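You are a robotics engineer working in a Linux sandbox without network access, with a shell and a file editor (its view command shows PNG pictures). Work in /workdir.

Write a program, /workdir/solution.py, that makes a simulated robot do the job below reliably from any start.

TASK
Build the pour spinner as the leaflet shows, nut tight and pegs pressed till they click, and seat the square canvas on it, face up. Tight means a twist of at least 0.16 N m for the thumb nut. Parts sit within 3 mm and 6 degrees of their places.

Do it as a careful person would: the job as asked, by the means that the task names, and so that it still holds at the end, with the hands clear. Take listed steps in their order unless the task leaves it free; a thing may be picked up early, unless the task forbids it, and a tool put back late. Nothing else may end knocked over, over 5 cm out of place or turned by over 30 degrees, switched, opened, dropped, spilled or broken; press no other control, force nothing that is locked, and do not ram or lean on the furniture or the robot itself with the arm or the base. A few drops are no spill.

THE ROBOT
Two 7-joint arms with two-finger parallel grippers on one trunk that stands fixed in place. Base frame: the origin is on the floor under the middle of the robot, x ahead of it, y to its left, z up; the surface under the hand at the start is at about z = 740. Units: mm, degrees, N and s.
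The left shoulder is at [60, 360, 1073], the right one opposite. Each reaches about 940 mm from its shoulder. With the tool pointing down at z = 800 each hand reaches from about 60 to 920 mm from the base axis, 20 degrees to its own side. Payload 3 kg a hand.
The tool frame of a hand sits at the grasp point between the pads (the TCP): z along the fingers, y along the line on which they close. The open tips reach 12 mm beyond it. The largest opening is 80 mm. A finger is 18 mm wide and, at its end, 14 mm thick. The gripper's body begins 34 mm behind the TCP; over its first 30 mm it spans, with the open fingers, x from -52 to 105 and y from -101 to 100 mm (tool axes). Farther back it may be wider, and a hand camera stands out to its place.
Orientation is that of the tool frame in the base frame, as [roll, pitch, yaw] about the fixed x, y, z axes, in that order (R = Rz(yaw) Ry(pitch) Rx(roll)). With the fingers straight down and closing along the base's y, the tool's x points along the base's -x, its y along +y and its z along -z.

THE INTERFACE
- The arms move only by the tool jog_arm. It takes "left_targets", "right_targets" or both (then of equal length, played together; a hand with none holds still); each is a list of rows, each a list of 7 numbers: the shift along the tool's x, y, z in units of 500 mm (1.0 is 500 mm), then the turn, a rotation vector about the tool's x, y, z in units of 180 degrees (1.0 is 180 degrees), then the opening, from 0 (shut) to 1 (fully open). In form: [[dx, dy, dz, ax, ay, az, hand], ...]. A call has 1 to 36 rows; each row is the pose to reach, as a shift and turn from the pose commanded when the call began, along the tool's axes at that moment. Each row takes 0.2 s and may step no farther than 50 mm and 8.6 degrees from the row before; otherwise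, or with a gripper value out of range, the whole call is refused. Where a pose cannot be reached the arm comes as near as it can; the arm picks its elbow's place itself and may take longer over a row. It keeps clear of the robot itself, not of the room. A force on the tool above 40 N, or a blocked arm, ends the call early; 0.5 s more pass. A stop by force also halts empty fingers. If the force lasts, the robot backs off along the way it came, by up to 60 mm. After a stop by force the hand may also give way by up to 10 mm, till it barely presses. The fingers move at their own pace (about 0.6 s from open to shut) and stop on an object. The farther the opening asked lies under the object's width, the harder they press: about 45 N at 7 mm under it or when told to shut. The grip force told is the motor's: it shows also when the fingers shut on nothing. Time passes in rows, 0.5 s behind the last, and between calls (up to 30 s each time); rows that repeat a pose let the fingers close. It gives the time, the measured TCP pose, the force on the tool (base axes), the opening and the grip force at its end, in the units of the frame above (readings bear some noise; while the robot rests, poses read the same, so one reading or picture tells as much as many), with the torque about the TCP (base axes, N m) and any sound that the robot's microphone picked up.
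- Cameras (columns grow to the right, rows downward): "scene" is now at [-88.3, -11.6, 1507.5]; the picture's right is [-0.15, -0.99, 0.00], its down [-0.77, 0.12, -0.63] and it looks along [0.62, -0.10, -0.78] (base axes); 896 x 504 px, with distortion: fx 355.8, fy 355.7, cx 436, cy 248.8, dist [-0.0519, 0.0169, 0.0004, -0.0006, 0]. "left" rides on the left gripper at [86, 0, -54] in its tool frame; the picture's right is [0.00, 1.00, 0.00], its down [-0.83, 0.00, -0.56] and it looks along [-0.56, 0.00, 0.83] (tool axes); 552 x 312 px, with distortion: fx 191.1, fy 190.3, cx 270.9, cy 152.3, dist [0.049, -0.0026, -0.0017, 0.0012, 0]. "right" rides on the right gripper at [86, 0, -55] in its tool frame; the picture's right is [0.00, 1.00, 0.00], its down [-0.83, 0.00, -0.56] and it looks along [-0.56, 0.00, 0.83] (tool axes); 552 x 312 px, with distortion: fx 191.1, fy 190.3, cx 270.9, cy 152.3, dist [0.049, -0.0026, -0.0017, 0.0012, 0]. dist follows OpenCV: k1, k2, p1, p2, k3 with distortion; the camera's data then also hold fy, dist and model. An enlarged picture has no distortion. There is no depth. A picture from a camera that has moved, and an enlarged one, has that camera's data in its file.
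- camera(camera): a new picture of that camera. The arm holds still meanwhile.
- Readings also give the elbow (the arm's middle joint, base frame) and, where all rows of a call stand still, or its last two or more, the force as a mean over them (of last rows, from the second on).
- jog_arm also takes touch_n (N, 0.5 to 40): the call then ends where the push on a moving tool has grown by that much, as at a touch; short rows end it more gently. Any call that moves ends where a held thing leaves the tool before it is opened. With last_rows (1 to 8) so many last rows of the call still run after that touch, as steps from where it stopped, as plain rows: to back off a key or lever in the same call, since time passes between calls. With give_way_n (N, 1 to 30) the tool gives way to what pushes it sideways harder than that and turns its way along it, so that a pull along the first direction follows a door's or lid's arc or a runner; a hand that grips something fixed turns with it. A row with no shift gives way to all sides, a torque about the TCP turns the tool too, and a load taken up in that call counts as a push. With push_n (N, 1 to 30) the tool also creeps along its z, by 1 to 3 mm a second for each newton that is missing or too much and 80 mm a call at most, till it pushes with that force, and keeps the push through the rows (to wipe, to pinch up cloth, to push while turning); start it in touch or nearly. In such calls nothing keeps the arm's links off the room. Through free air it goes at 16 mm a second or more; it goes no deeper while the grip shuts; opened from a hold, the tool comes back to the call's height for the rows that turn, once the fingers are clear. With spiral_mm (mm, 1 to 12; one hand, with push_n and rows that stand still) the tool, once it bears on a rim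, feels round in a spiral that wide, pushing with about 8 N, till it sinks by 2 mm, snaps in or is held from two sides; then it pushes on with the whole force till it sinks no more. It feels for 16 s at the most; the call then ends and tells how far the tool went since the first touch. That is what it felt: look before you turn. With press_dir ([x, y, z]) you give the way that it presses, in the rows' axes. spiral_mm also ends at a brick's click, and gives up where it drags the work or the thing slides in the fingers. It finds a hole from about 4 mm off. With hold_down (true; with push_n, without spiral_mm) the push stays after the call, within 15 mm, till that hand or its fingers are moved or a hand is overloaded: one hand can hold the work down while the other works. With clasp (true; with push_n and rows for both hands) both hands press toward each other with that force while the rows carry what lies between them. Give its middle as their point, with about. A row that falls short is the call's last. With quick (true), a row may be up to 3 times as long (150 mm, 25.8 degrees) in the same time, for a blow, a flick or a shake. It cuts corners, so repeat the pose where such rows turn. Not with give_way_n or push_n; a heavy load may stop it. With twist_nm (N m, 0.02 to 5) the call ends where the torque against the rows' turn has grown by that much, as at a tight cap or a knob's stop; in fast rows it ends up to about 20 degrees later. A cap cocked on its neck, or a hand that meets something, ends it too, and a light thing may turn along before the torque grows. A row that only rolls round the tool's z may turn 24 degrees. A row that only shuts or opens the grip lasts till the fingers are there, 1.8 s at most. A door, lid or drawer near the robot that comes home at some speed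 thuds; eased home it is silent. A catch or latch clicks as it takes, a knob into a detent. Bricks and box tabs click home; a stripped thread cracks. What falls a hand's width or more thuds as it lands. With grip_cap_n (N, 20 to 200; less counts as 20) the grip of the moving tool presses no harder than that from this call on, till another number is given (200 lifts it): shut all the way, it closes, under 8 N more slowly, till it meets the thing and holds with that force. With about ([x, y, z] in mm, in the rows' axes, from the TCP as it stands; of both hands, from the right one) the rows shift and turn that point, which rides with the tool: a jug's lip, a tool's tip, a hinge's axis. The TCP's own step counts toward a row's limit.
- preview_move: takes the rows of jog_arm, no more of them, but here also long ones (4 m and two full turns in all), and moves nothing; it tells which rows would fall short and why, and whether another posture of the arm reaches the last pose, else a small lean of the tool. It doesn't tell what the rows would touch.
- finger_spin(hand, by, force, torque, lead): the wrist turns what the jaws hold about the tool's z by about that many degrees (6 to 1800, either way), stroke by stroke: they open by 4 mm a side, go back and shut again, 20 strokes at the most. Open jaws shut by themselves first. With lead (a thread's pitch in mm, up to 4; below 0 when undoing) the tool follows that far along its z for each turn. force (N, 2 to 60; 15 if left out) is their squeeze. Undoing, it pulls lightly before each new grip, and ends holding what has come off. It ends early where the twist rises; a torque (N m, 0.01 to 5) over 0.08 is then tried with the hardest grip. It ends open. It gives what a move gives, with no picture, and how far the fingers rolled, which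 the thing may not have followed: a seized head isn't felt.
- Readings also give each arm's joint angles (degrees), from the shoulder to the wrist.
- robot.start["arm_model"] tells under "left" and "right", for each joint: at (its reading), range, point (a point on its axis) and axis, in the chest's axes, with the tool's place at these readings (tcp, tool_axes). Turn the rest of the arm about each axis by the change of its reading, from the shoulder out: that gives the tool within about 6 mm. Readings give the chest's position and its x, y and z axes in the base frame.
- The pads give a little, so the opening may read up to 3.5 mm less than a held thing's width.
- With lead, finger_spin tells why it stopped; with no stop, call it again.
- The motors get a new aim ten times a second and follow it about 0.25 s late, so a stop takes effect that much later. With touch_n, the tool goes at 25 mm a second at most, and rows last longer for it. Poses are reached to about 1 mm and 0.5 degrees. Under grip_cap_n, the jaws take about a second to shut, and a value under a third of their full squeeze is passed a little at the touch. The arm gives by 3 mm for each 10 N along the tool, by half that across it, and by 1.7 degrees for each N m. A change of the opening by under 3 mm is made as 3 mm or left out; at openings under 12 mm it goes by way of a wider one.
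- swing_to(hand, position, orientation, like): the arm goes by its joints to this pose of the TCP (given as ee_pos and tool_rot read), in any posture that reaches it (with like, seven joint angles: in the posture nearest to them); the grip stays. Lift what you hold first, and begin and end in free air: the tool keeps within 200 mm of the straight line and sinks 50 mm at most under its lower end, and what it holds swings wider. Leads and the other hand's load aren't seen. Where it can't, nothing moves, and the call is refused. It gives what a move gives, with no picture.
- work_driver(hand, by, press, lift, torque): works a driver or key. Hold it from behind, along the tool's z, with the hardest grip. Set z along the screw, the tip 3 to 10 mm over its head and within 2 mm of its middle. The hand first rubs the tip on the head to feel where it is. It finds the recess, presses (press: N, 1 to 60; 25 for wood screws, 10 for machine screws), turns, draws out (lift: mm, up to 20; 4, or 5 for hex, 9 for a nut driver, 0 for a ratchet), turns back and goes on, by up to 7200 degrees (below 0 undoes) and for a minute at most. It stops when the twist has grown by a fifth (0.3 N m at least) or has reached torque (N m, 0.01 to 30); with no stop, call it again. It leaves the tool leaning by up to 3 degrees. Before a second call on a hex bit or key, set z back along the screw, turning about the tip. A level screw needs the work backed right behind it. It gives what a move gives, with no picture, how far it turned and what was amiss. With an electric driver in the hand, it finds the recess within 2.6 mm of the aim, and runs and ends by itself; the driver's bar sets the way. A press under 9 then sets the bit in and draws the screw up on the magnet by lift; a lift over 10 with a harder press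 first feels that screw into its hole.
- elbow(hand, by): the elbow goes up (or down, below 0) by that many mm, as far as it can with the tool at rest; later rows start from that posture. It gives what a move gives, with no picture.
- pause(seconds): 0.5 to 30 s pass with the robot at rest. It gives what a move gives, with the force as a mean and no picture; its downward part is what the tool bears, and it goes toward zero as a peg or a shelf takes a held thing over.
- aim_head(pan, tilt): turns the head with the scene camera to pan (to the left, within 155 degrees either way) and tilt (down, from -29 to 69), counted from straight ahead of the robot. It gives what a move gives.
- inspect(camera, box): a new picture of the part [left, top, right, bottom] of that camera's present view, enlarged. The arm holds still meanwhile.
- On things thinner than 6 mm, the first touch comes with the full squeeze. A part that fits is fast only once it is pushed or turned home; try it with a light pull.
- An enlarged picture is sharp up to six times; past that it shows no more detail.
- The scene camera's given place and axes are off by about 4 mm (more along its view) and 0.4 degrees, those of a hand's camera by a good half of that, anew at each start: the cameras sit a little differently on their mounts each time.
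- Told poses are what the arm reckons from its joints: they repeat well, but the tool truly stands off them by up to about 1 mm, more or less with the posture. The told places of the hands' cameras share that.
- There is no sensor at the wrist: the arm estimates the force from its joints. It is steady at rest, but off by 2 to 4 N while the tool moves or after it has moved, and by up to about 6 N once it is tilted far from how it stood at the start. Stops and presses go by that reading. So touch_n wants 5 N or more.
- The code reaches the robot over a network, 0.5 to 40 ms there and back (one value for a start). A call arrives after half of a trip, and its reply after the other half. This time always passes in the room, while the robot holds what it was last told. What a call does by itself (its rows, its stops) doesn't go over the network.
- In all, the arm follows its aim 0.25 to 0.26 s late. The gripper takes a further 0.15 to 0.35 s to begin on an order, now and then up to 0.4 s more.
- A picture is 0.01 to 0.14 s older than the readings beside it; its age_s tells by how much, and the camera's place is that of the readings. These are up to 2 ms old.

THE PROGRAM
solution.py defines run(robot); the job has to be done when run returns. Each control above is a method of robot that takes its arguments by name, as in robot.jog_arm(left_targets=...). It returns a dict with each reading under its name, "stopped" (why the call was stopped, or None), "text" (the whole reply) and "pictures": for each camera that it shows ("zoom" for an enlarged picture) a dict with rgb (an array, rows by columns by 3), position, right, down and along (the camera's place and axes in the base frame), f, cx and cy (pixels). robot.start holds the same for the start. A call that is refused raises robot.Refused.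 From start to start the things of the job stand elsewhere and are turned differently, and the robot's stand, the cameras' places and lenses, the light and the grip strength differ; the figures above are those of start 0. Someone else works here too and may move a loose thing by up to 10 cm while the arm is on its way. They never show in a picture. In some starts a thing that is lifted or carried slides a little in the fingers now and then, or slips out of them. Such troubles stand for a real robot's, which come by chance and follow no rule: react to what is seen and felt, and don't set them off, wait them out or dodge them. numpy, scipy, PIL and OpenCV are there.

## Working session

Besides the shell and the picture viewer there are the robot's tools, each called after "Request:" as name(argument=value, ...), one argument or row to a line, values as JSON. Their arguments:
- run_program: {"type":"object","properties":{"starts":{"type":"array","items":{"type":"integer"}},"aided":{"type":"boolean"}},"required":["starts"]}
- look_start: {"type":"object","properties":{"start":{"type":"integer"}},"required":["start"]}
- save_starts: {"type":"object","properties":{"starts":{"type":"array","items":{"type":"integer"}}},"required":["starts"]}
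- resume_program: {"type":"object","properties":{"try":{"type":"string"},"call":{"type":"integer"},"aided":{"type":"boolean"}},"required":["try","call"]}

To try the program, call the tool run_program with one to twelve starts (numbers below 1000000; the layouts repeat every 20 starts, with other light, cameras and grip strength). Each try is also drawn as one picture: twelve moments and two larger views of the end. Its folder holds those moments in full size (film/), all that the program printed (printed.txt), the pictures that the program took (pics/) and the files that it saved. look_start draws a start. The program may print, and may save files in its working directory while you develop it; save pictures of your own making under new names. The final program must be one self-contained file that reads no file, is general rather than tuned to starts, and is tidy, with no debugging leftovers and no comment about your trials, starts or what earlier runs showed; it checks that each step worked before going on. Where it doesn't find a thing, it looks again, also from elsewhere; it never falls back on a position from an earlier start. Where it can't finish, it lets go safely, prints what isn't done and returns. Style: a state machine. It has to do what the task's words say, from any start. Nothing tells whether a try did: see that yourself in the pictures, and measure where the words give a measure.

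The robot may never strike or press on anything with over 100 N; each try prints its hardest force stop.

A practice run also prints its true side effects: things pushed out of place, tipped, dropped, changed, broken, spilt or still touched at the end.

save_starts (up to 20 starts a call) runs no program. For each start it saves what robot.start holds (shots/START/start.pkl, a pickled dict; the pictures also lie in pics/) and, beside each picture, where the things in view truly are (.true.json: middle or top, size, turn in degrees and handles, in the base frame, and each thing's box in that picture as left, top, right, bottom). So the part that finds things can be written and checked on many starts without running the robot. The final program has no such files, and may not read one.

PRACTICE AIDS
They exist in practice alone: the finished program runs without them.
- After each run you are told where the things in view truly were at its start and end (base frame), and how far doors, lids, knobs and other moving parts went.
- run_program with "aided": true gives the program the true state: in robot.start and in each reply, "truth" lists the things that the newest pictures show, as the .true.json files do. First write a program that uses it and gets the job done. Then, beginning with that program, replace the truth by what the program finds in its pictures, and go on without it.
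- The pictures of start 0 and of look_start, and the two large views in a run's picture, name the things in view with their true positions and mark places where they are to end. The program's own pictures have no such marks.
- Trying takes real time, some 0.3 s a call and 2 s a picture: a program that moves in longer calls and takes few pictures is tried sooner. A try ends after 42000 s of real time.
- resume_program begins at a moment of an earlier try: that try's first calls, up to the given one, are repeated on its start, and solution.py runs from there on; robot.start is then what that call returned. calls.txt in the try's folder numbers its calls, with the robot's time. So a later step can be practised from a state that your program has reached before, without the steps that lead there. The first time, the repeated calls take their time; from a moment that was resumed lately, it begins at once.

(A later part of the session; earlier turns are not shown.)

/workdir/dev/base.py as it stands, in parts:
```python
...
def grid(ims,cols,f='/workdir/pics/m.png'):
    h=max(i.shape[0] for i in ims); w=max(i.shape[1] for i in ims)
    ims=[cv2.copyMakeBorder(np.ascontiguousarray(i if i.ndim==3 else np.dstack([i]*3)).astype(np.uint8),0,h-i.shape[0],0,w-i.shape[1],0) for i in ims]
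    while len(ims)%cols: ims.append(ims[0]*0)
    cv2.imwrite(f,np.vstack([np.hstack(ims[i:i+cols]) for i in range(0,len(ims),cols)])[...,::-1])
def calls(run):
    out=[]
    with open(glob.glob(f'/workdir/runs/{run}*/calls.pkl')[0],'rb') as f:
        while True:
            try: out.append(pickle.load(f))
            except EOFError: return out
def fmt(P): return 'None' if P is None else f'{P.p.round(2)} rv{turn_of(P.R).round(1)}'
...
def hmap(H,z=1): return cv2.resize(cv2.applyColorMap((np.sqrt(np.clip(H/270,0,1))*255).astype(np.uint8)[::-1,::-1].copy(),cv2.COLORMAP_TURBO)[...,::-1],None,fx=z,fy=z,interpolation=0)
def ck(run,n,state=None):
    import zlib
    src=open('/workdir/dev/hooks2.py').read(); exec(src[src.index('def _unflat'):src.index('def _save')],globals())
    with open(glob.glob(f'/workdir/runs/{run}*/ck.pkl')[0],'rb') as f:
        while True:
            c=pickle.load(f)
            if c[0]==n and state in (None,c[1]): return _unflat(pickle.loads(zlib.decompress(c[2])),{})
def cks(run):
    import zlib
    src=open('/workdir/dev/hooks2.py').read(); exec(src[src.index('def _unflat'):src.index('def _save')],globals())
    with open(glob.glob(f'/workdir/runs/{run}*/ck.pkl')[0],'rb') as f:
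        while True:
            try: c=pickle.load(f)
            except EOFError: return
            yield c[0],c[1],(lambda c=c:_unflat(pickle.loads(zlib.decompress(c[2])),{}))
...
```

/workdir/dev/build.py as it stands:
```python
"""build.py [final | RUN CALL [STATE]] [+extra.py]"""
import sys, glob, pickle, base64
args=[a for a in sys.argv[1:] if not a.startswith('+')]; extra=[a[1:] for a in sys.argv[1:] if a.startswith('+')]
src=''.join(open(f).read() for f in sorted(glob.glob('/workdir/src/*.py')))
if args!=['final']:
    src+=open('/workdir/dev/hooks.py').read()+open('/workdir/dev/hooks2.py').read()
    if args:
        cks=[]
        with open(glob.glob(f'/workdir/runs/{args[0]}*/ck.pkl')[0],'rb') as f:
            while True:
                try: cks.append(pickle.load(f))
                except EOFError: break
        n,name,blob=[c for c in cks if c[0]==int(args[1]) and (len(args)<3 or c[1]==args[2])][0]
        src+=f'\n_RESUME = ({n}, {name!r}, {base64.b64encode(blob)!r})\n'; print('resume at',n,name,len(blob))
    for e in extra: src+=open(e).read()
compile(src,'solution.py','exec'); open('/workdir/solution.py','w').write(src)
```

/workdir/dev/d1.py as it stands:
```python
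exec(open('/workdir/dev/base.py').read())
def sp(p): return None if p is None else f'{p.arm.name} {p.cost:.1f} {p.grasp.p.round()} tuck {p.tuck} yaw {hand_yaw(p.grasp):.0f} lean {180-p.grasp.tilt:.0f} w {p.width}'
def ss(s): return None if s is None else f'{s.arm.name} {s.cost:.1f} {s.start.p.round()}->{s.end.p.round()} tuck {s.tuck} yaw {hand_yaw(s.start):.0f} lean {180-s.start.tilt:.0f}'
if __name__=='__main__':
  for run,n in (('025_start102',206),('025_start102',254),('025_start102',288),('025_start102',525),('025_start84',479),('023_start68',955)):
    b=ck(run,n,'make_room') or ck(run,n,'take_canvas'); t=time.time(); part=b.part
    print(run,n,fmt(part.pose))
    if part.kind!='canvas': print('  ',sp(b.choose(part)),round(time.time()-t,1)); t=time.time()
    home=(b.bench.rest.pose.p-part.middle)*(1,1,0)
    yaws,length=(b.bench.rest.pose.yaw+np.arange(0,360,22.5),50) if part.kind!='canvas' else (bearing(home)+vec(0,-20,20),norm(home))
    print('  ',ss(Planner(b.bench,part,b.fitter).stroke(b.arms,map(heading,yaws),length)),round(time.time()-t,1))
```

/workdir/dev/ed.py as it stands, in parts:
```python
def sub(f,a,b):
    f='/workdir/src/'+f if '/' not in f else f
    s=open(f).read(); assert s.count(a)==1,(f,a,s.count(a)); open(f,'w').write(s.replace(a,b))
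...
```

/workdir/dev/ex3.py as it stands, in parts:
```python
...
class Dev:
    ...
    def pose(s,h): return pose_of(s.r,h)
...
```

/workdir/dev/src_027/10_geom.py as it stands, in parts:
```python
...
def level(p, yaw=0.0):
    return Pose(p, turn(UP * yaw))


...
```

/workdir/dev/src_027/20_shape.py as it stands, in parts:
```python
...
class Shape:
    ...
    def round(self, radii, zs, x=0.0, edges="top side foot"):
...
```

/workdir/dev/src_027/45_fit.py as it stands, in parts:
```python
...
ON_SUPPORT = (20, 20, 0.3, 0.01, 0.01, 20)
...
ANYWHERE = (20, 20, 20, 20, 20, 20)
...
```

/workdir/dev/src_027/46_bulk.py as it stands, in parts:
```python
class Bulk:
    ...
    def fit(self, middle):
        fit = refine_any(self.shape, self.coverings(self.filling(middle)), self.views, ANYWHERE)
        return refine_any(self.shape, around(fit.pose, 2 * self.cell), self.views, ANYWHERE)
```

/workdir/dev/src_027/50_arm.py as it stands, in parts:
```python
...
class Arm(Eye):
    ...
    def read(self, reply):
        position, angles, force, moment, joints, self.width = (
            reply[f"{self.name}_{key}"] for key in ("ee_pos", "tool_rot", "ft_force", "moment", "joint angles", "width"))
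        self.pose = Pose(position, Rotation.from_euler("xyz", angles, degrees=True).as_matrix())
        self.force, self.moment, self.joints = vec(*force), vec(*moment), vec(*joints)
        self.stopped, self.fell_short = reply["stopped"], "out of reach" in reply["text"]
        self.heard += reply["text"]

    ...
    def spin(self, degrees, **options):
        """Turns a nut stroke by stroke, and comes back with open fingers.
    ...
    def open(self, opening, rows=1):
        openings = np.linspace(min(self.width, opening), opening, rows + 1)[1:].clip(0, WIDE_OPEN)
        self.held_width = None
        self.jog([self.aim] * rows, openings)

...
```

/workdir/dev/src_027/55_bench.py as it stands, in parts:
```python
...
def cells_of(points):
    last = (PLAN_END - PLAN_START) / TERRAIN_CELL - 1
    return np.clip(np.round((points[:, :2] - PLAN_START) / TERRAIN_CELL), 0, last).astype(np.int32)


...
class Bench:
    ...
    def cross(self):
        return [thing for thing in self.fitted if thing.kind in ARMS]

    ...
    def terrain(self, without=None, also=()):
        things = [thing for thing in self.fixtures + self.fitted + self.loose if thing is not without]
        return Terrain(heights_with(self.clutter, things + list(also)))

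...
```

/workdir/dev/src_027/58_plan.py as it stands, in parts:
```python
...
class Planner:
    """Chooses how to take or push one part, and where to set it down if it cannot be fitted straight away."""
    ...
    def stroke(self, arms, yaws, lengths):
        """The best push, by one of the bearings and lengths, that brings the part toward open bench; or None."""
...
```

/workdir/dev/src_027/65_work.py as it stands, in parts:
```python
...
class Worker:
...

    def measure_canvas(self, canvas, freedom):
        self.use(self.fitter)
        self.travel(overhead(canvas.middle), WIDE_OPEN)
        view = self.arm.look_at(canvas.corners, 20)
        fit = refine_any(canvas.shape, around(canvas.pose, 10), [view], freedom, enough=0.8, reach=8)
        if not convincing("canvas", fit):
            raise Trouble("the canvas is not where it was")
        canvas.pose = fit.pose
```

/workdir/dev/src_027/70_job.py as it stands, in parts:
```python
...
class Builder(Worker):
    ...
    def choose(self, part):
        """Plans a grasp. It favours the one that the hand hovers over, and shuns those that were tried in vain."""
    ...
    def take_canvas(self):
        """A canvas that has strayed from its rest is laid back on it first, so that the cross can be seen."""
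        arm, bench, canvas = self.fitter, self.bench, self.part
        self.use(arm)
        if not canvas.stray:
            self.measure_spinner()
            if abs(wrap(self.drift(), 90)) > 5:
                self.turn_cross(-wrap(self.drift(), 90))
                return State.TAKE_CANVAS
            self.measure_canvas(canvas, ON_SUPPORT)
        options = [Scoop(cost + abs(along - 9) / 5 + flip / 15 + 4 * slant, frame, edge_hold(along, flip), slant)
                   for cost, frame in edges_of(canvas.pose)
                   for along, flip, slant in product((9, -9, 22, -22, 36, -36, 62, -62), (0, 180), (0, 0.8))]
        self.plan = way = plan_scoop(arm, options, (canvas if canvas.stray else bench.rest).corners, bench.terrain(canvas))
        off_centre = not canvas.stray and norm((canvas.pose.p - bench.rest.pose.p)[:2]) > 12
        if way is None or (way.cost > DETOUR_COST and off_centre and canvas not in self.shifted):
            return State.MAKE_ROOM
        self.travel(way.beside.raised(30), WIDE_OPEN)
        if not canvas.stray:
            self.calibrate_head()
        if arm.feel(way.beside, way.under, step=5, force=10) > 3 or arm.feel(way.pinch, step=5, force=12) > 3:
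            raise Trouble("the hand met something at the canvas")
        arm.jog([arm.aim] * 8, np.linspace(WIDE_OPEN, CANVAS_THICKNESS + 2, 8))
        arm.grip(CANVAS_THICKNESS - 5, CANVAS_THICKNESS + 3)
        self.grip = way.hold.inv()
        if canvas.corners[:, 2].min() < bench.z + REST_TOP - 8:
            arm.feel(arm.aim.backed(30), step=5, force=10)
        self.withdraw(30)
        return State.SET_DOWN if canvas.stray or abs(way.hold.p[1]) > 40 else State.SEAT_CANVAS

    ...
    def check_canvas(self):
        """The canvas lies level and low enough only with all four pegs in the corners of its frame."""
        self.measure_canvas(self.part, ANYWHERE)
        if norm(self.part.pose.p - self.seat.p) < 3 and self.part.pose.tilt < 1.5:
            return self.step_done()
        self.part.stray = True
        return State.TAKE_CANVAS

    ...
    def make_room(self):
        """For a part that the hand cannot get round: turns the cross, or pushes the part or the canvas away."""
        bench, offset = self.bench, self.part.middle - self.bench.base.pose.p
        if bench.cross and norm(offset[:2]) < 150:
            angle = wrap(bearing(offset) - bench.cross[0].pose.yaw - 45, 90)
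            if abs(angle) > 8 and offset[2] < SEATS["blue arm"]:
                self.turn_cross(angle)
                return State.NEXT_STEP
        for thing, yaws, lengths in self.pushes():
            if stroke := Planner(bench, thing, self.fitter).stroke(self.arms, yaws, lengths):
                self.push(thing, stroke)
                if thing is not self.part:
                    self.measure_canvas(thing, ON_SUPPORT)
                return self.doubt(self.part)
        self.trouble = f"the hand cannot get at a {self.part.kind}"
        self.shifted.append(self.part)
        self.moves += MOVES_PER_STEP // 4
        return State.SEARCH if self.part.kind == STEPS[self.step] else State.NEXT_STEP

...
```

```bash
cd /workdir && python3 - <<'EOF'
exec(open('dev/ed.py').read())
sub('65_work.py','def measure_canvas(self, canvas, freedom):','def measure_canvas(self, canvas):')
sub('65_work.py','[view], freedom, enough=0.8, reach=8)','[view], ANYWHERE, enough=0.93, reach=8)')
sub('65_work.py','''where it was")
        canvas.pose = fit.pose''','''where it was")
        canvas.pose = fit.pose if fit.pose.tilt > 1 else level(fit.pose.p, fit.pose.yaw)''')
sub('70_job.py','self.measure_canvas(canvas, ON_SUPPORT)','self.measure_canvas(canvas)')
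sub('70_job.py','self.measure_canvas(self.part, ANYWHERE)','self.measure_canvas(self.part)')
sub('70_job.py','self.measure_canvas(thing, ON_SUPPORT)','self.measure_canvas(thing)')
EOF
grep -n "measure_canvas" src/*; sed -n '/def finger_boxes/,$p' src/25_kit.py
cat > dev/e2.py <<'EOF'
exec(open('/workdir/dev/base.py').read())
b=ck('027_start142',371,'MAKE_ROOM'); B=b.bench; C=calls('027_start142')
print(fmt(B.leaflet.pose), b.part.middle, B.cross[0].pose.yaw)
T=B.terrain(); c=cells_of(np.array([b.part.middle]))[0]
ims=[hmap((T.widened[0]-B.z)[c[0]-78:c[0]+78,c[1]-138:c[1]+138],2)]
ims+=[cv2.resize(np.asarray(list(C[k][2]['pictures'].values())[0]['rgb']),(552,312)) for k in range(355,371) if C[k][0] in('inspect','camera')][:3]
grid(ims,2)
EOF
python3 dev/e2.py
```

```text
src/65_work.py:322:    def measure_canvas(self, canvas):
src/70_job.py:333:            self.measure_canvas(canvas)
src/70_job.py:383:        self.measure_canvas(self.part)
src/70_job.py:505:                    self.measure_canvas(thing)
def finger_boxes(opening):
    """The two fingers as boxes (x, y and z ranges) in the tool frame."""
    boxes = []
    for side in (-1, 1):
        for width, inner, outer, zs in ((9, 0, 14, (-6, 12)), (10, 8, 20, (-14, -6)), (11, 12, 26, (-34, -14))):
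            boxes.append(((-width, width), sorted((side * (opening / 2 + inner), side * (opening / 2 + outer))), zs))
    return boxes


HAND_BOXES = [
    ((-20, 20), (-94, 94), (-40, -34)), ((-24, 24), (-100, 100), (-125, -40)),
    ((-52, -28), (-17, 17), (-80, -45)), ((78, 98), (-15, 15), (-82, -51)),
    ((30, 110), (-15, 15), (-96, -62)), ((-46, 46), (-46, 46), (-290, -90)),
]


def box_skin(box, spacing):
    axes = [np.linspace(low, high, math.ceil((high - low) / spacing) + 1) for low, high in box]
    grid = np.stack(np.meshgrid(*axes), -1).reshape(-1, 3)
    return grid[((grid == grid.min(0)) | (grid == grid.max(0))).any(1)]


@lru_cache
def hand_cloud(opening):
    """Points on the skin of the hand, in the tool frame."""
    return np.vstack([box_skin(box, 4) for box in finger_boxes(opening)] + [box_skin(box, 9) for box in HAND_BOXES])
Traceback (most recent call last):
  File "/workdir/dev/e2.py", line 2, in <module>
    b=ck('027_start142',371,'MAKE_ROOM'); B=b.bench; C=calls('027_start142')
  File "<string>", line 43, in ck
EOFError: Ran out of input
```

View /workdir/pics/m.png

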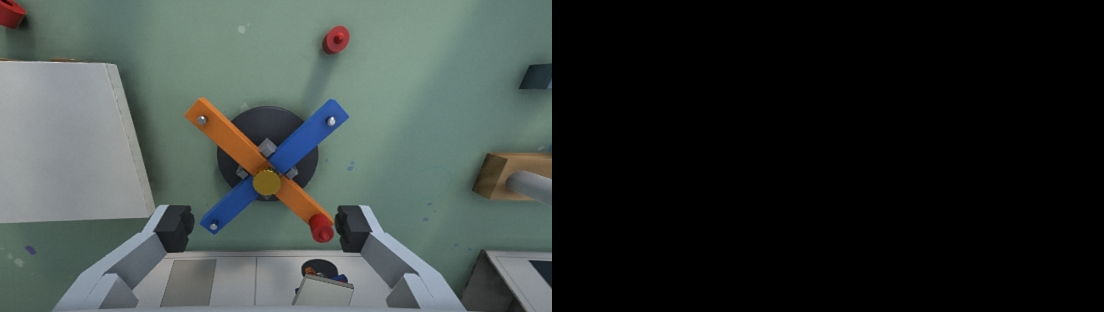

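```bash
cd /workdir && python3 - <<'EOF'
exec(open('/workdir/dev/base.py').read())
print([(c[0],c[1]) for c in cks('027_start142')][-22:])
EOF
sed -i "s/b=ck('027_start142',371,'MAKE_ROOM')/b=[c for c in cks('027_start142') if c[0]==371][-1][2]()/" dev/e2.py; python3 dev/e2.py
```

```text
[(340, 'search'), (359, 'next_step'), (359, 'approach'), (359, 'examine'), (371, 'next_step'), (371, 'approach'), (371, 'make_room'), (371, 'search'), (391, 'next_step'), (391, 'approach'), (391, 'examine'), (406, 'next_step'), (406, 'approach'), (406, 'make_room'), (406, 'search'), (426, 'next_step'), (426, 'approach'), (426, 'examine'), (441, 'next_step'), (441, 'approach'), (441, 'make_room'), (441, 'finish')]
[758.13 -92.97 740.36] rv[-0.  -0.   0.6] [ 664.99 -135.24  752.08] 164.94667160503502
```

View /workdir/pics/m.png

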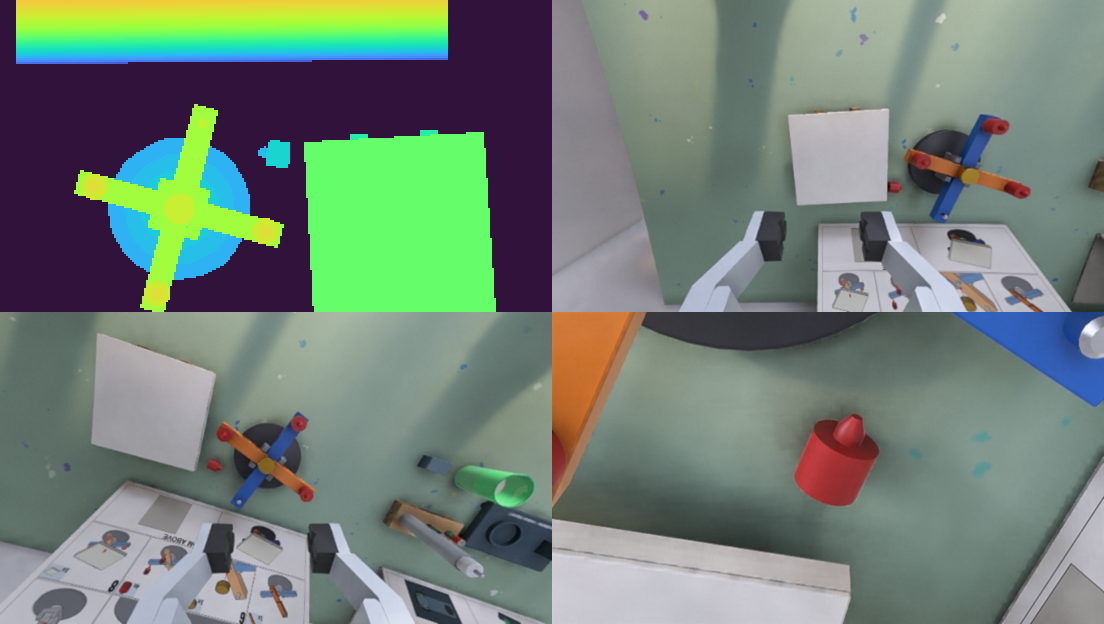

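```bash
cd /workdir && cat > dev/e3.py <<'EOF'
exec(open('/workdir/dev/base.py').read())
b=ck('027_start142',371,'make_room'); B=b.bench
for k in range(6):
    t=time.time(); p=b.choose(b.part)
    P=Planner(B,b.part,b.fitter)
    s=[P.stroke(b.arms,B.rest.pose.yaw+np.arange(0,360,22.5),L) for L in ((50,110),(25,))]
    print(k*15, p and (round(p.cost,1),p.arm.name), [x and (round(x.cost,1),x.arm.name,(x.end.p-x.start.p).round()) for x in s], round(time.time()-t))
    B.spin(15)
EOF
python3 dev/e3.py; cat dev/d2.py; cat dev/sl.py
```

```text
0 None [None, None] 8
15 None [None, None] 10
30 None [None, None] 10
45 None [None, None] 9
60 None [None, None] 8
75 None [None, None] 7
# idealised Monte Carlo: part under the canvas
__name__='x'
exec(open('/workdir/dev/d1.py').read())
import multiprocessing as mp
def one(a):
    run,seed=a; rng=np.random.default_rng(seed)
    want=(2,7)[seed%2]
    b=next(x for x in (f() for n,name,f in cks(run) if name=='approach') if x.step==want)
    B=b.bench; B.loose=B.stock('canvas')
    while True:
        side=rng.choice([-1,1,1,1])*np.sign(B.rest.pose.R[1,1] or 1); ax=1
        p=B.rest.pose((rng.uniform(-100,100),side*rng.uniform(54,100),12))
        R=turn(UP*rng.uniform(0,360))@turn((0,90,0)); part=Thing('peg',Pose(p-R@SHAPES['peg'].middle,R),True)
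        if not shape_of(B.fixtures).contains(part.corners,.5).any(): break
    B.loose.append(part); b.part=part; acts=[]; q=B.rest.pose.inv()(p).round()
    b.turn_cross=lambda d:(B.spin(d),acts.append('turn'))
    b.use=lambda arm:setattr(b,'arm',arm); b.travel=lambda *a:None; b.ease_up=lambda *a:True
    for arm in b.arms:
        arm.feel=lambda *path,arm=arm,**k:(setattr(arm,'pose',path[-1]),acts.append(f"{'C' if path[-1].p[2]>B.z+36 else 'push'}{norm(path[-1].p-path[-2].p):.0f}{'t'*(norm(path[0].p-path[1].p)>1)}"))
    for k in range(7):
        pl=b.choose(part)
        if pl: return True,run[-2:],want,q[:2],acts,f'cost {pl.cost:.0f} tuck {pl.tuck}'
        m=b.moves; b.make_room()
        if b.moves>m: break
    return False,run[-2:],want,q[:2],acts,B.rest.pose.inv()(part.middle).round()[:2],round(wrap(bearing(part.pose.R[:,2])-B.rest.pose.yaw,180)),seed
if True:
    import __main__; __main__.one=one; one.__module__='__main__'
    R=[r for r in runs('025_') if r[-3:] not in ('102','103')]
    jobs=[(r,10*i+k) for i,r in enumerate(R) for k in range(8)]
    with mp.Pool(mp.cpu_count()) as P: out=P.map(one,jobs,1)
    for o in out:
        if not o[0] or len(sys.argv)>1: print(*o)
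    print(sum(o[0] for o in out),len(out))
import sys,glob,re,numpy as np
for run in sys.argv[1:]:
  for d in sorted(glob.glob(f'/workdir/runs/{run}*')):
    L=open(d+'/dev.txt').read().split('\n'); T={int(l.split()[0]):l for l in open(d+'/trace.txt')}
    for i,l in enumerate(L):
        m=re.match(r'\[(\d+)\] TROUBLE the part slipped',l)
        if not m: continue
        n=int(m[1]); g=[x for x in L[:i] if '== grasp' in x or '== take_canvas' in x][-1]; k=int(g[1:g.index(']')])+3
        pos=lambda k:np.array(eval(re.findall(r'\[([-\d., ]+)\]',T[k])[0]))
        kind=re.search(r'== \w+ ([a-z ]+)',g)[1].strip()
        nx=next((x for x in L[i:] if '== grasp' in x),'')
        print(d[-7:],n,kind,'dt',round(float(T[n].split()[1])-float(T[k].split()[1]),1),'from',pos(k).round(),'at',pos(n).round(),re.findall(r'\] ([\d.]+ [\d.]+) \[',T[n]),re.findall(r'row \d+',T[n]),'->',nx[nx.find('[',2):][:60])
```

```bash
cd /workdir && python3 dev/sl.py 017 019 021 025 026 027 2>&1 | sed -E 's/ +/ /g' | cut -c1-170
```

```text
start20 226 peg dt 3.0 from [434. 32. 753.] at [523. -15. 850.] ['0.0 18.2'] ['row 7'] -> [361.62 -31.8 751.77] rv[ 86.4 56.4 -86.4]
start22 74 peg dt 1.3 from [ 497. -117. 757.] at [ 497. -117. 812.] ['0.0 29.5'] ['row 3'] -> [606.83 93.28 740.19] rv[0. 0. 2.6]
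start23 55 hub dt 1.3 from [ 412. -372. 756.] at [ 413. -371. 811.] ['39.7 0.0'] ['row 3'] -> [ 411.91 -378.35 740.86] rv[-0. -0. 63.4]
start23 287 peg dt 1.4 from [528. 84. 758.] at [528. 83. 813.] ['0.0 18.7'] ['row 3'] -> [432.88 45.17 752.91] rv[ 113.1 25.7 -113.1]
start23 321 peg dt 1.2 from [455. 4. 755.] at [454. 3. 810.] ['0.0 20.7'] ['row 3'] -> [445.74 24.59 753.11] rv[-74. 66.1 74. ]
start25 117 nut dt 2.5 from [593. 78. 754.] at [614. 40. 822.] ['0.0 17.2'] ['row 4'] -> [629.97 42.54 754.26] rv[-102.2 40.2 102.2]
start25 133 nut dt 3.6 from [623. 50. 757.] at [508. 35. 799.] ['0.0 20.5'] ['row 8'] -> [578.77 32.63 739.93] rv[-0. 0. -0.]
start25 200 peg dt 4.1 from [426. 32. 754.] at [668. -44. 845.] ['0.0 19.7'] ['row 13'] -> [624.55 -27.22 739.89] rv[0. 0. 0.]
start25 264 peg dt 2.7 from [474. -11. 754.] at [517. -26. 822.] ['0.0 20.6'] ['row 6'] -> [497.88 -18.71 739.91] rv[0. 0. 0.]
start26 350 peg dt 4.8 from [421. 46. 756.] at [420. 46. 788.] ['0.0 22.1'] ['row 13'] -> [440.72 -55.66 739.12] rv[-0. 0. 0.]
start28 168 nut dt 4.5 from [586. 219. 756.] at [460. 84. 802.] ['0.0 15.8'] ['row 14'] -> [485.67 113.13 740.39] rv[-0. 0. 0.]
start28 422 peg dt 2.4 from [420. 42. 755.] at [468. 36. 833.] ['0.0 18.9'] ['row 4'] -> [429.33 43.79 740.4 ] rv[-0. 0. 0.]
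start22 316 peg dt 2.4 from [417. 44. 755.] at [471. 13. 852.] ['0.0 28.7'] ['row 5'] -> [456.74 53.9 752.17] rv[-32.3 85.7 32.3]
start28 202 peg dt 1.3 from [400. -61. 754.] at [400. -61. 810.] ['0.0 17.0'] ['row 3'] -> [294.92 -49.69 752.55] rv[ 27.3 87. -27.3]
start28 357 peg dt 3.8 from [666. 136. 755.] at [468. 64. 807.] ['0.0 19.1'] ['row 11'] -> [449.99 114.29 763.39] rv[ 63.3 125.5 -24.3]
start43 391 peg dt 4.2 from [ 479. -135. 755.] at [470. -66. 817.] ['0.0 18.1'] ['row 13'] -> [559.37 34.14 752.06] rv[-79. 62.4 79. ]
start60 38 ring dt 4.9 from [392. 100. 755.] at [611. -90. 859.] ['0.0 31.8'] ['row 16'] -> [515.03 -6.56 741.13] rv[-0. 0. 0.]
tart100 132 nut dt 1.1 from [ 488. -221. 754.] at [ 487. -221. 809.] ['0.0 27.3'] ['row 3'] -> [ 488.28 -221.24 740.59] rv[ 0. 0. -0.]
tart100 337 peg dt 6.1 from [ 463. -342. 757.] at [438. 17. 815.] ['0.0 26.6'] ['row 19'] -> [484.16 66.98 763.48] rv[150.6 46.5 -57.8]
tart100 426 canvas dt 32.4 from [585. -90. 920.] at [ 602. -165. 883.] ['15.5 34.5'] [] -> 
Traceback (most recent call last):
 File "/workdir/dev/sl.py", line 12, in <module>
 print(d[-7:],n,kind,'dt',round(float(T[n].split()[1])-float(T[k].split()[1]),1),'from',pos(k).round(),'at',pos(n).round(),re.findall(r'\] ([\d.]+ [\d.]+) \[',T[n]),re.fi
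 ~~~~~^^^^^^^^^^^^^^^^^
ValueError: could not convert string to float: 'None'
```

```bash
cd /workdir && python3 dev/build.py
```

```text
(no output)
```

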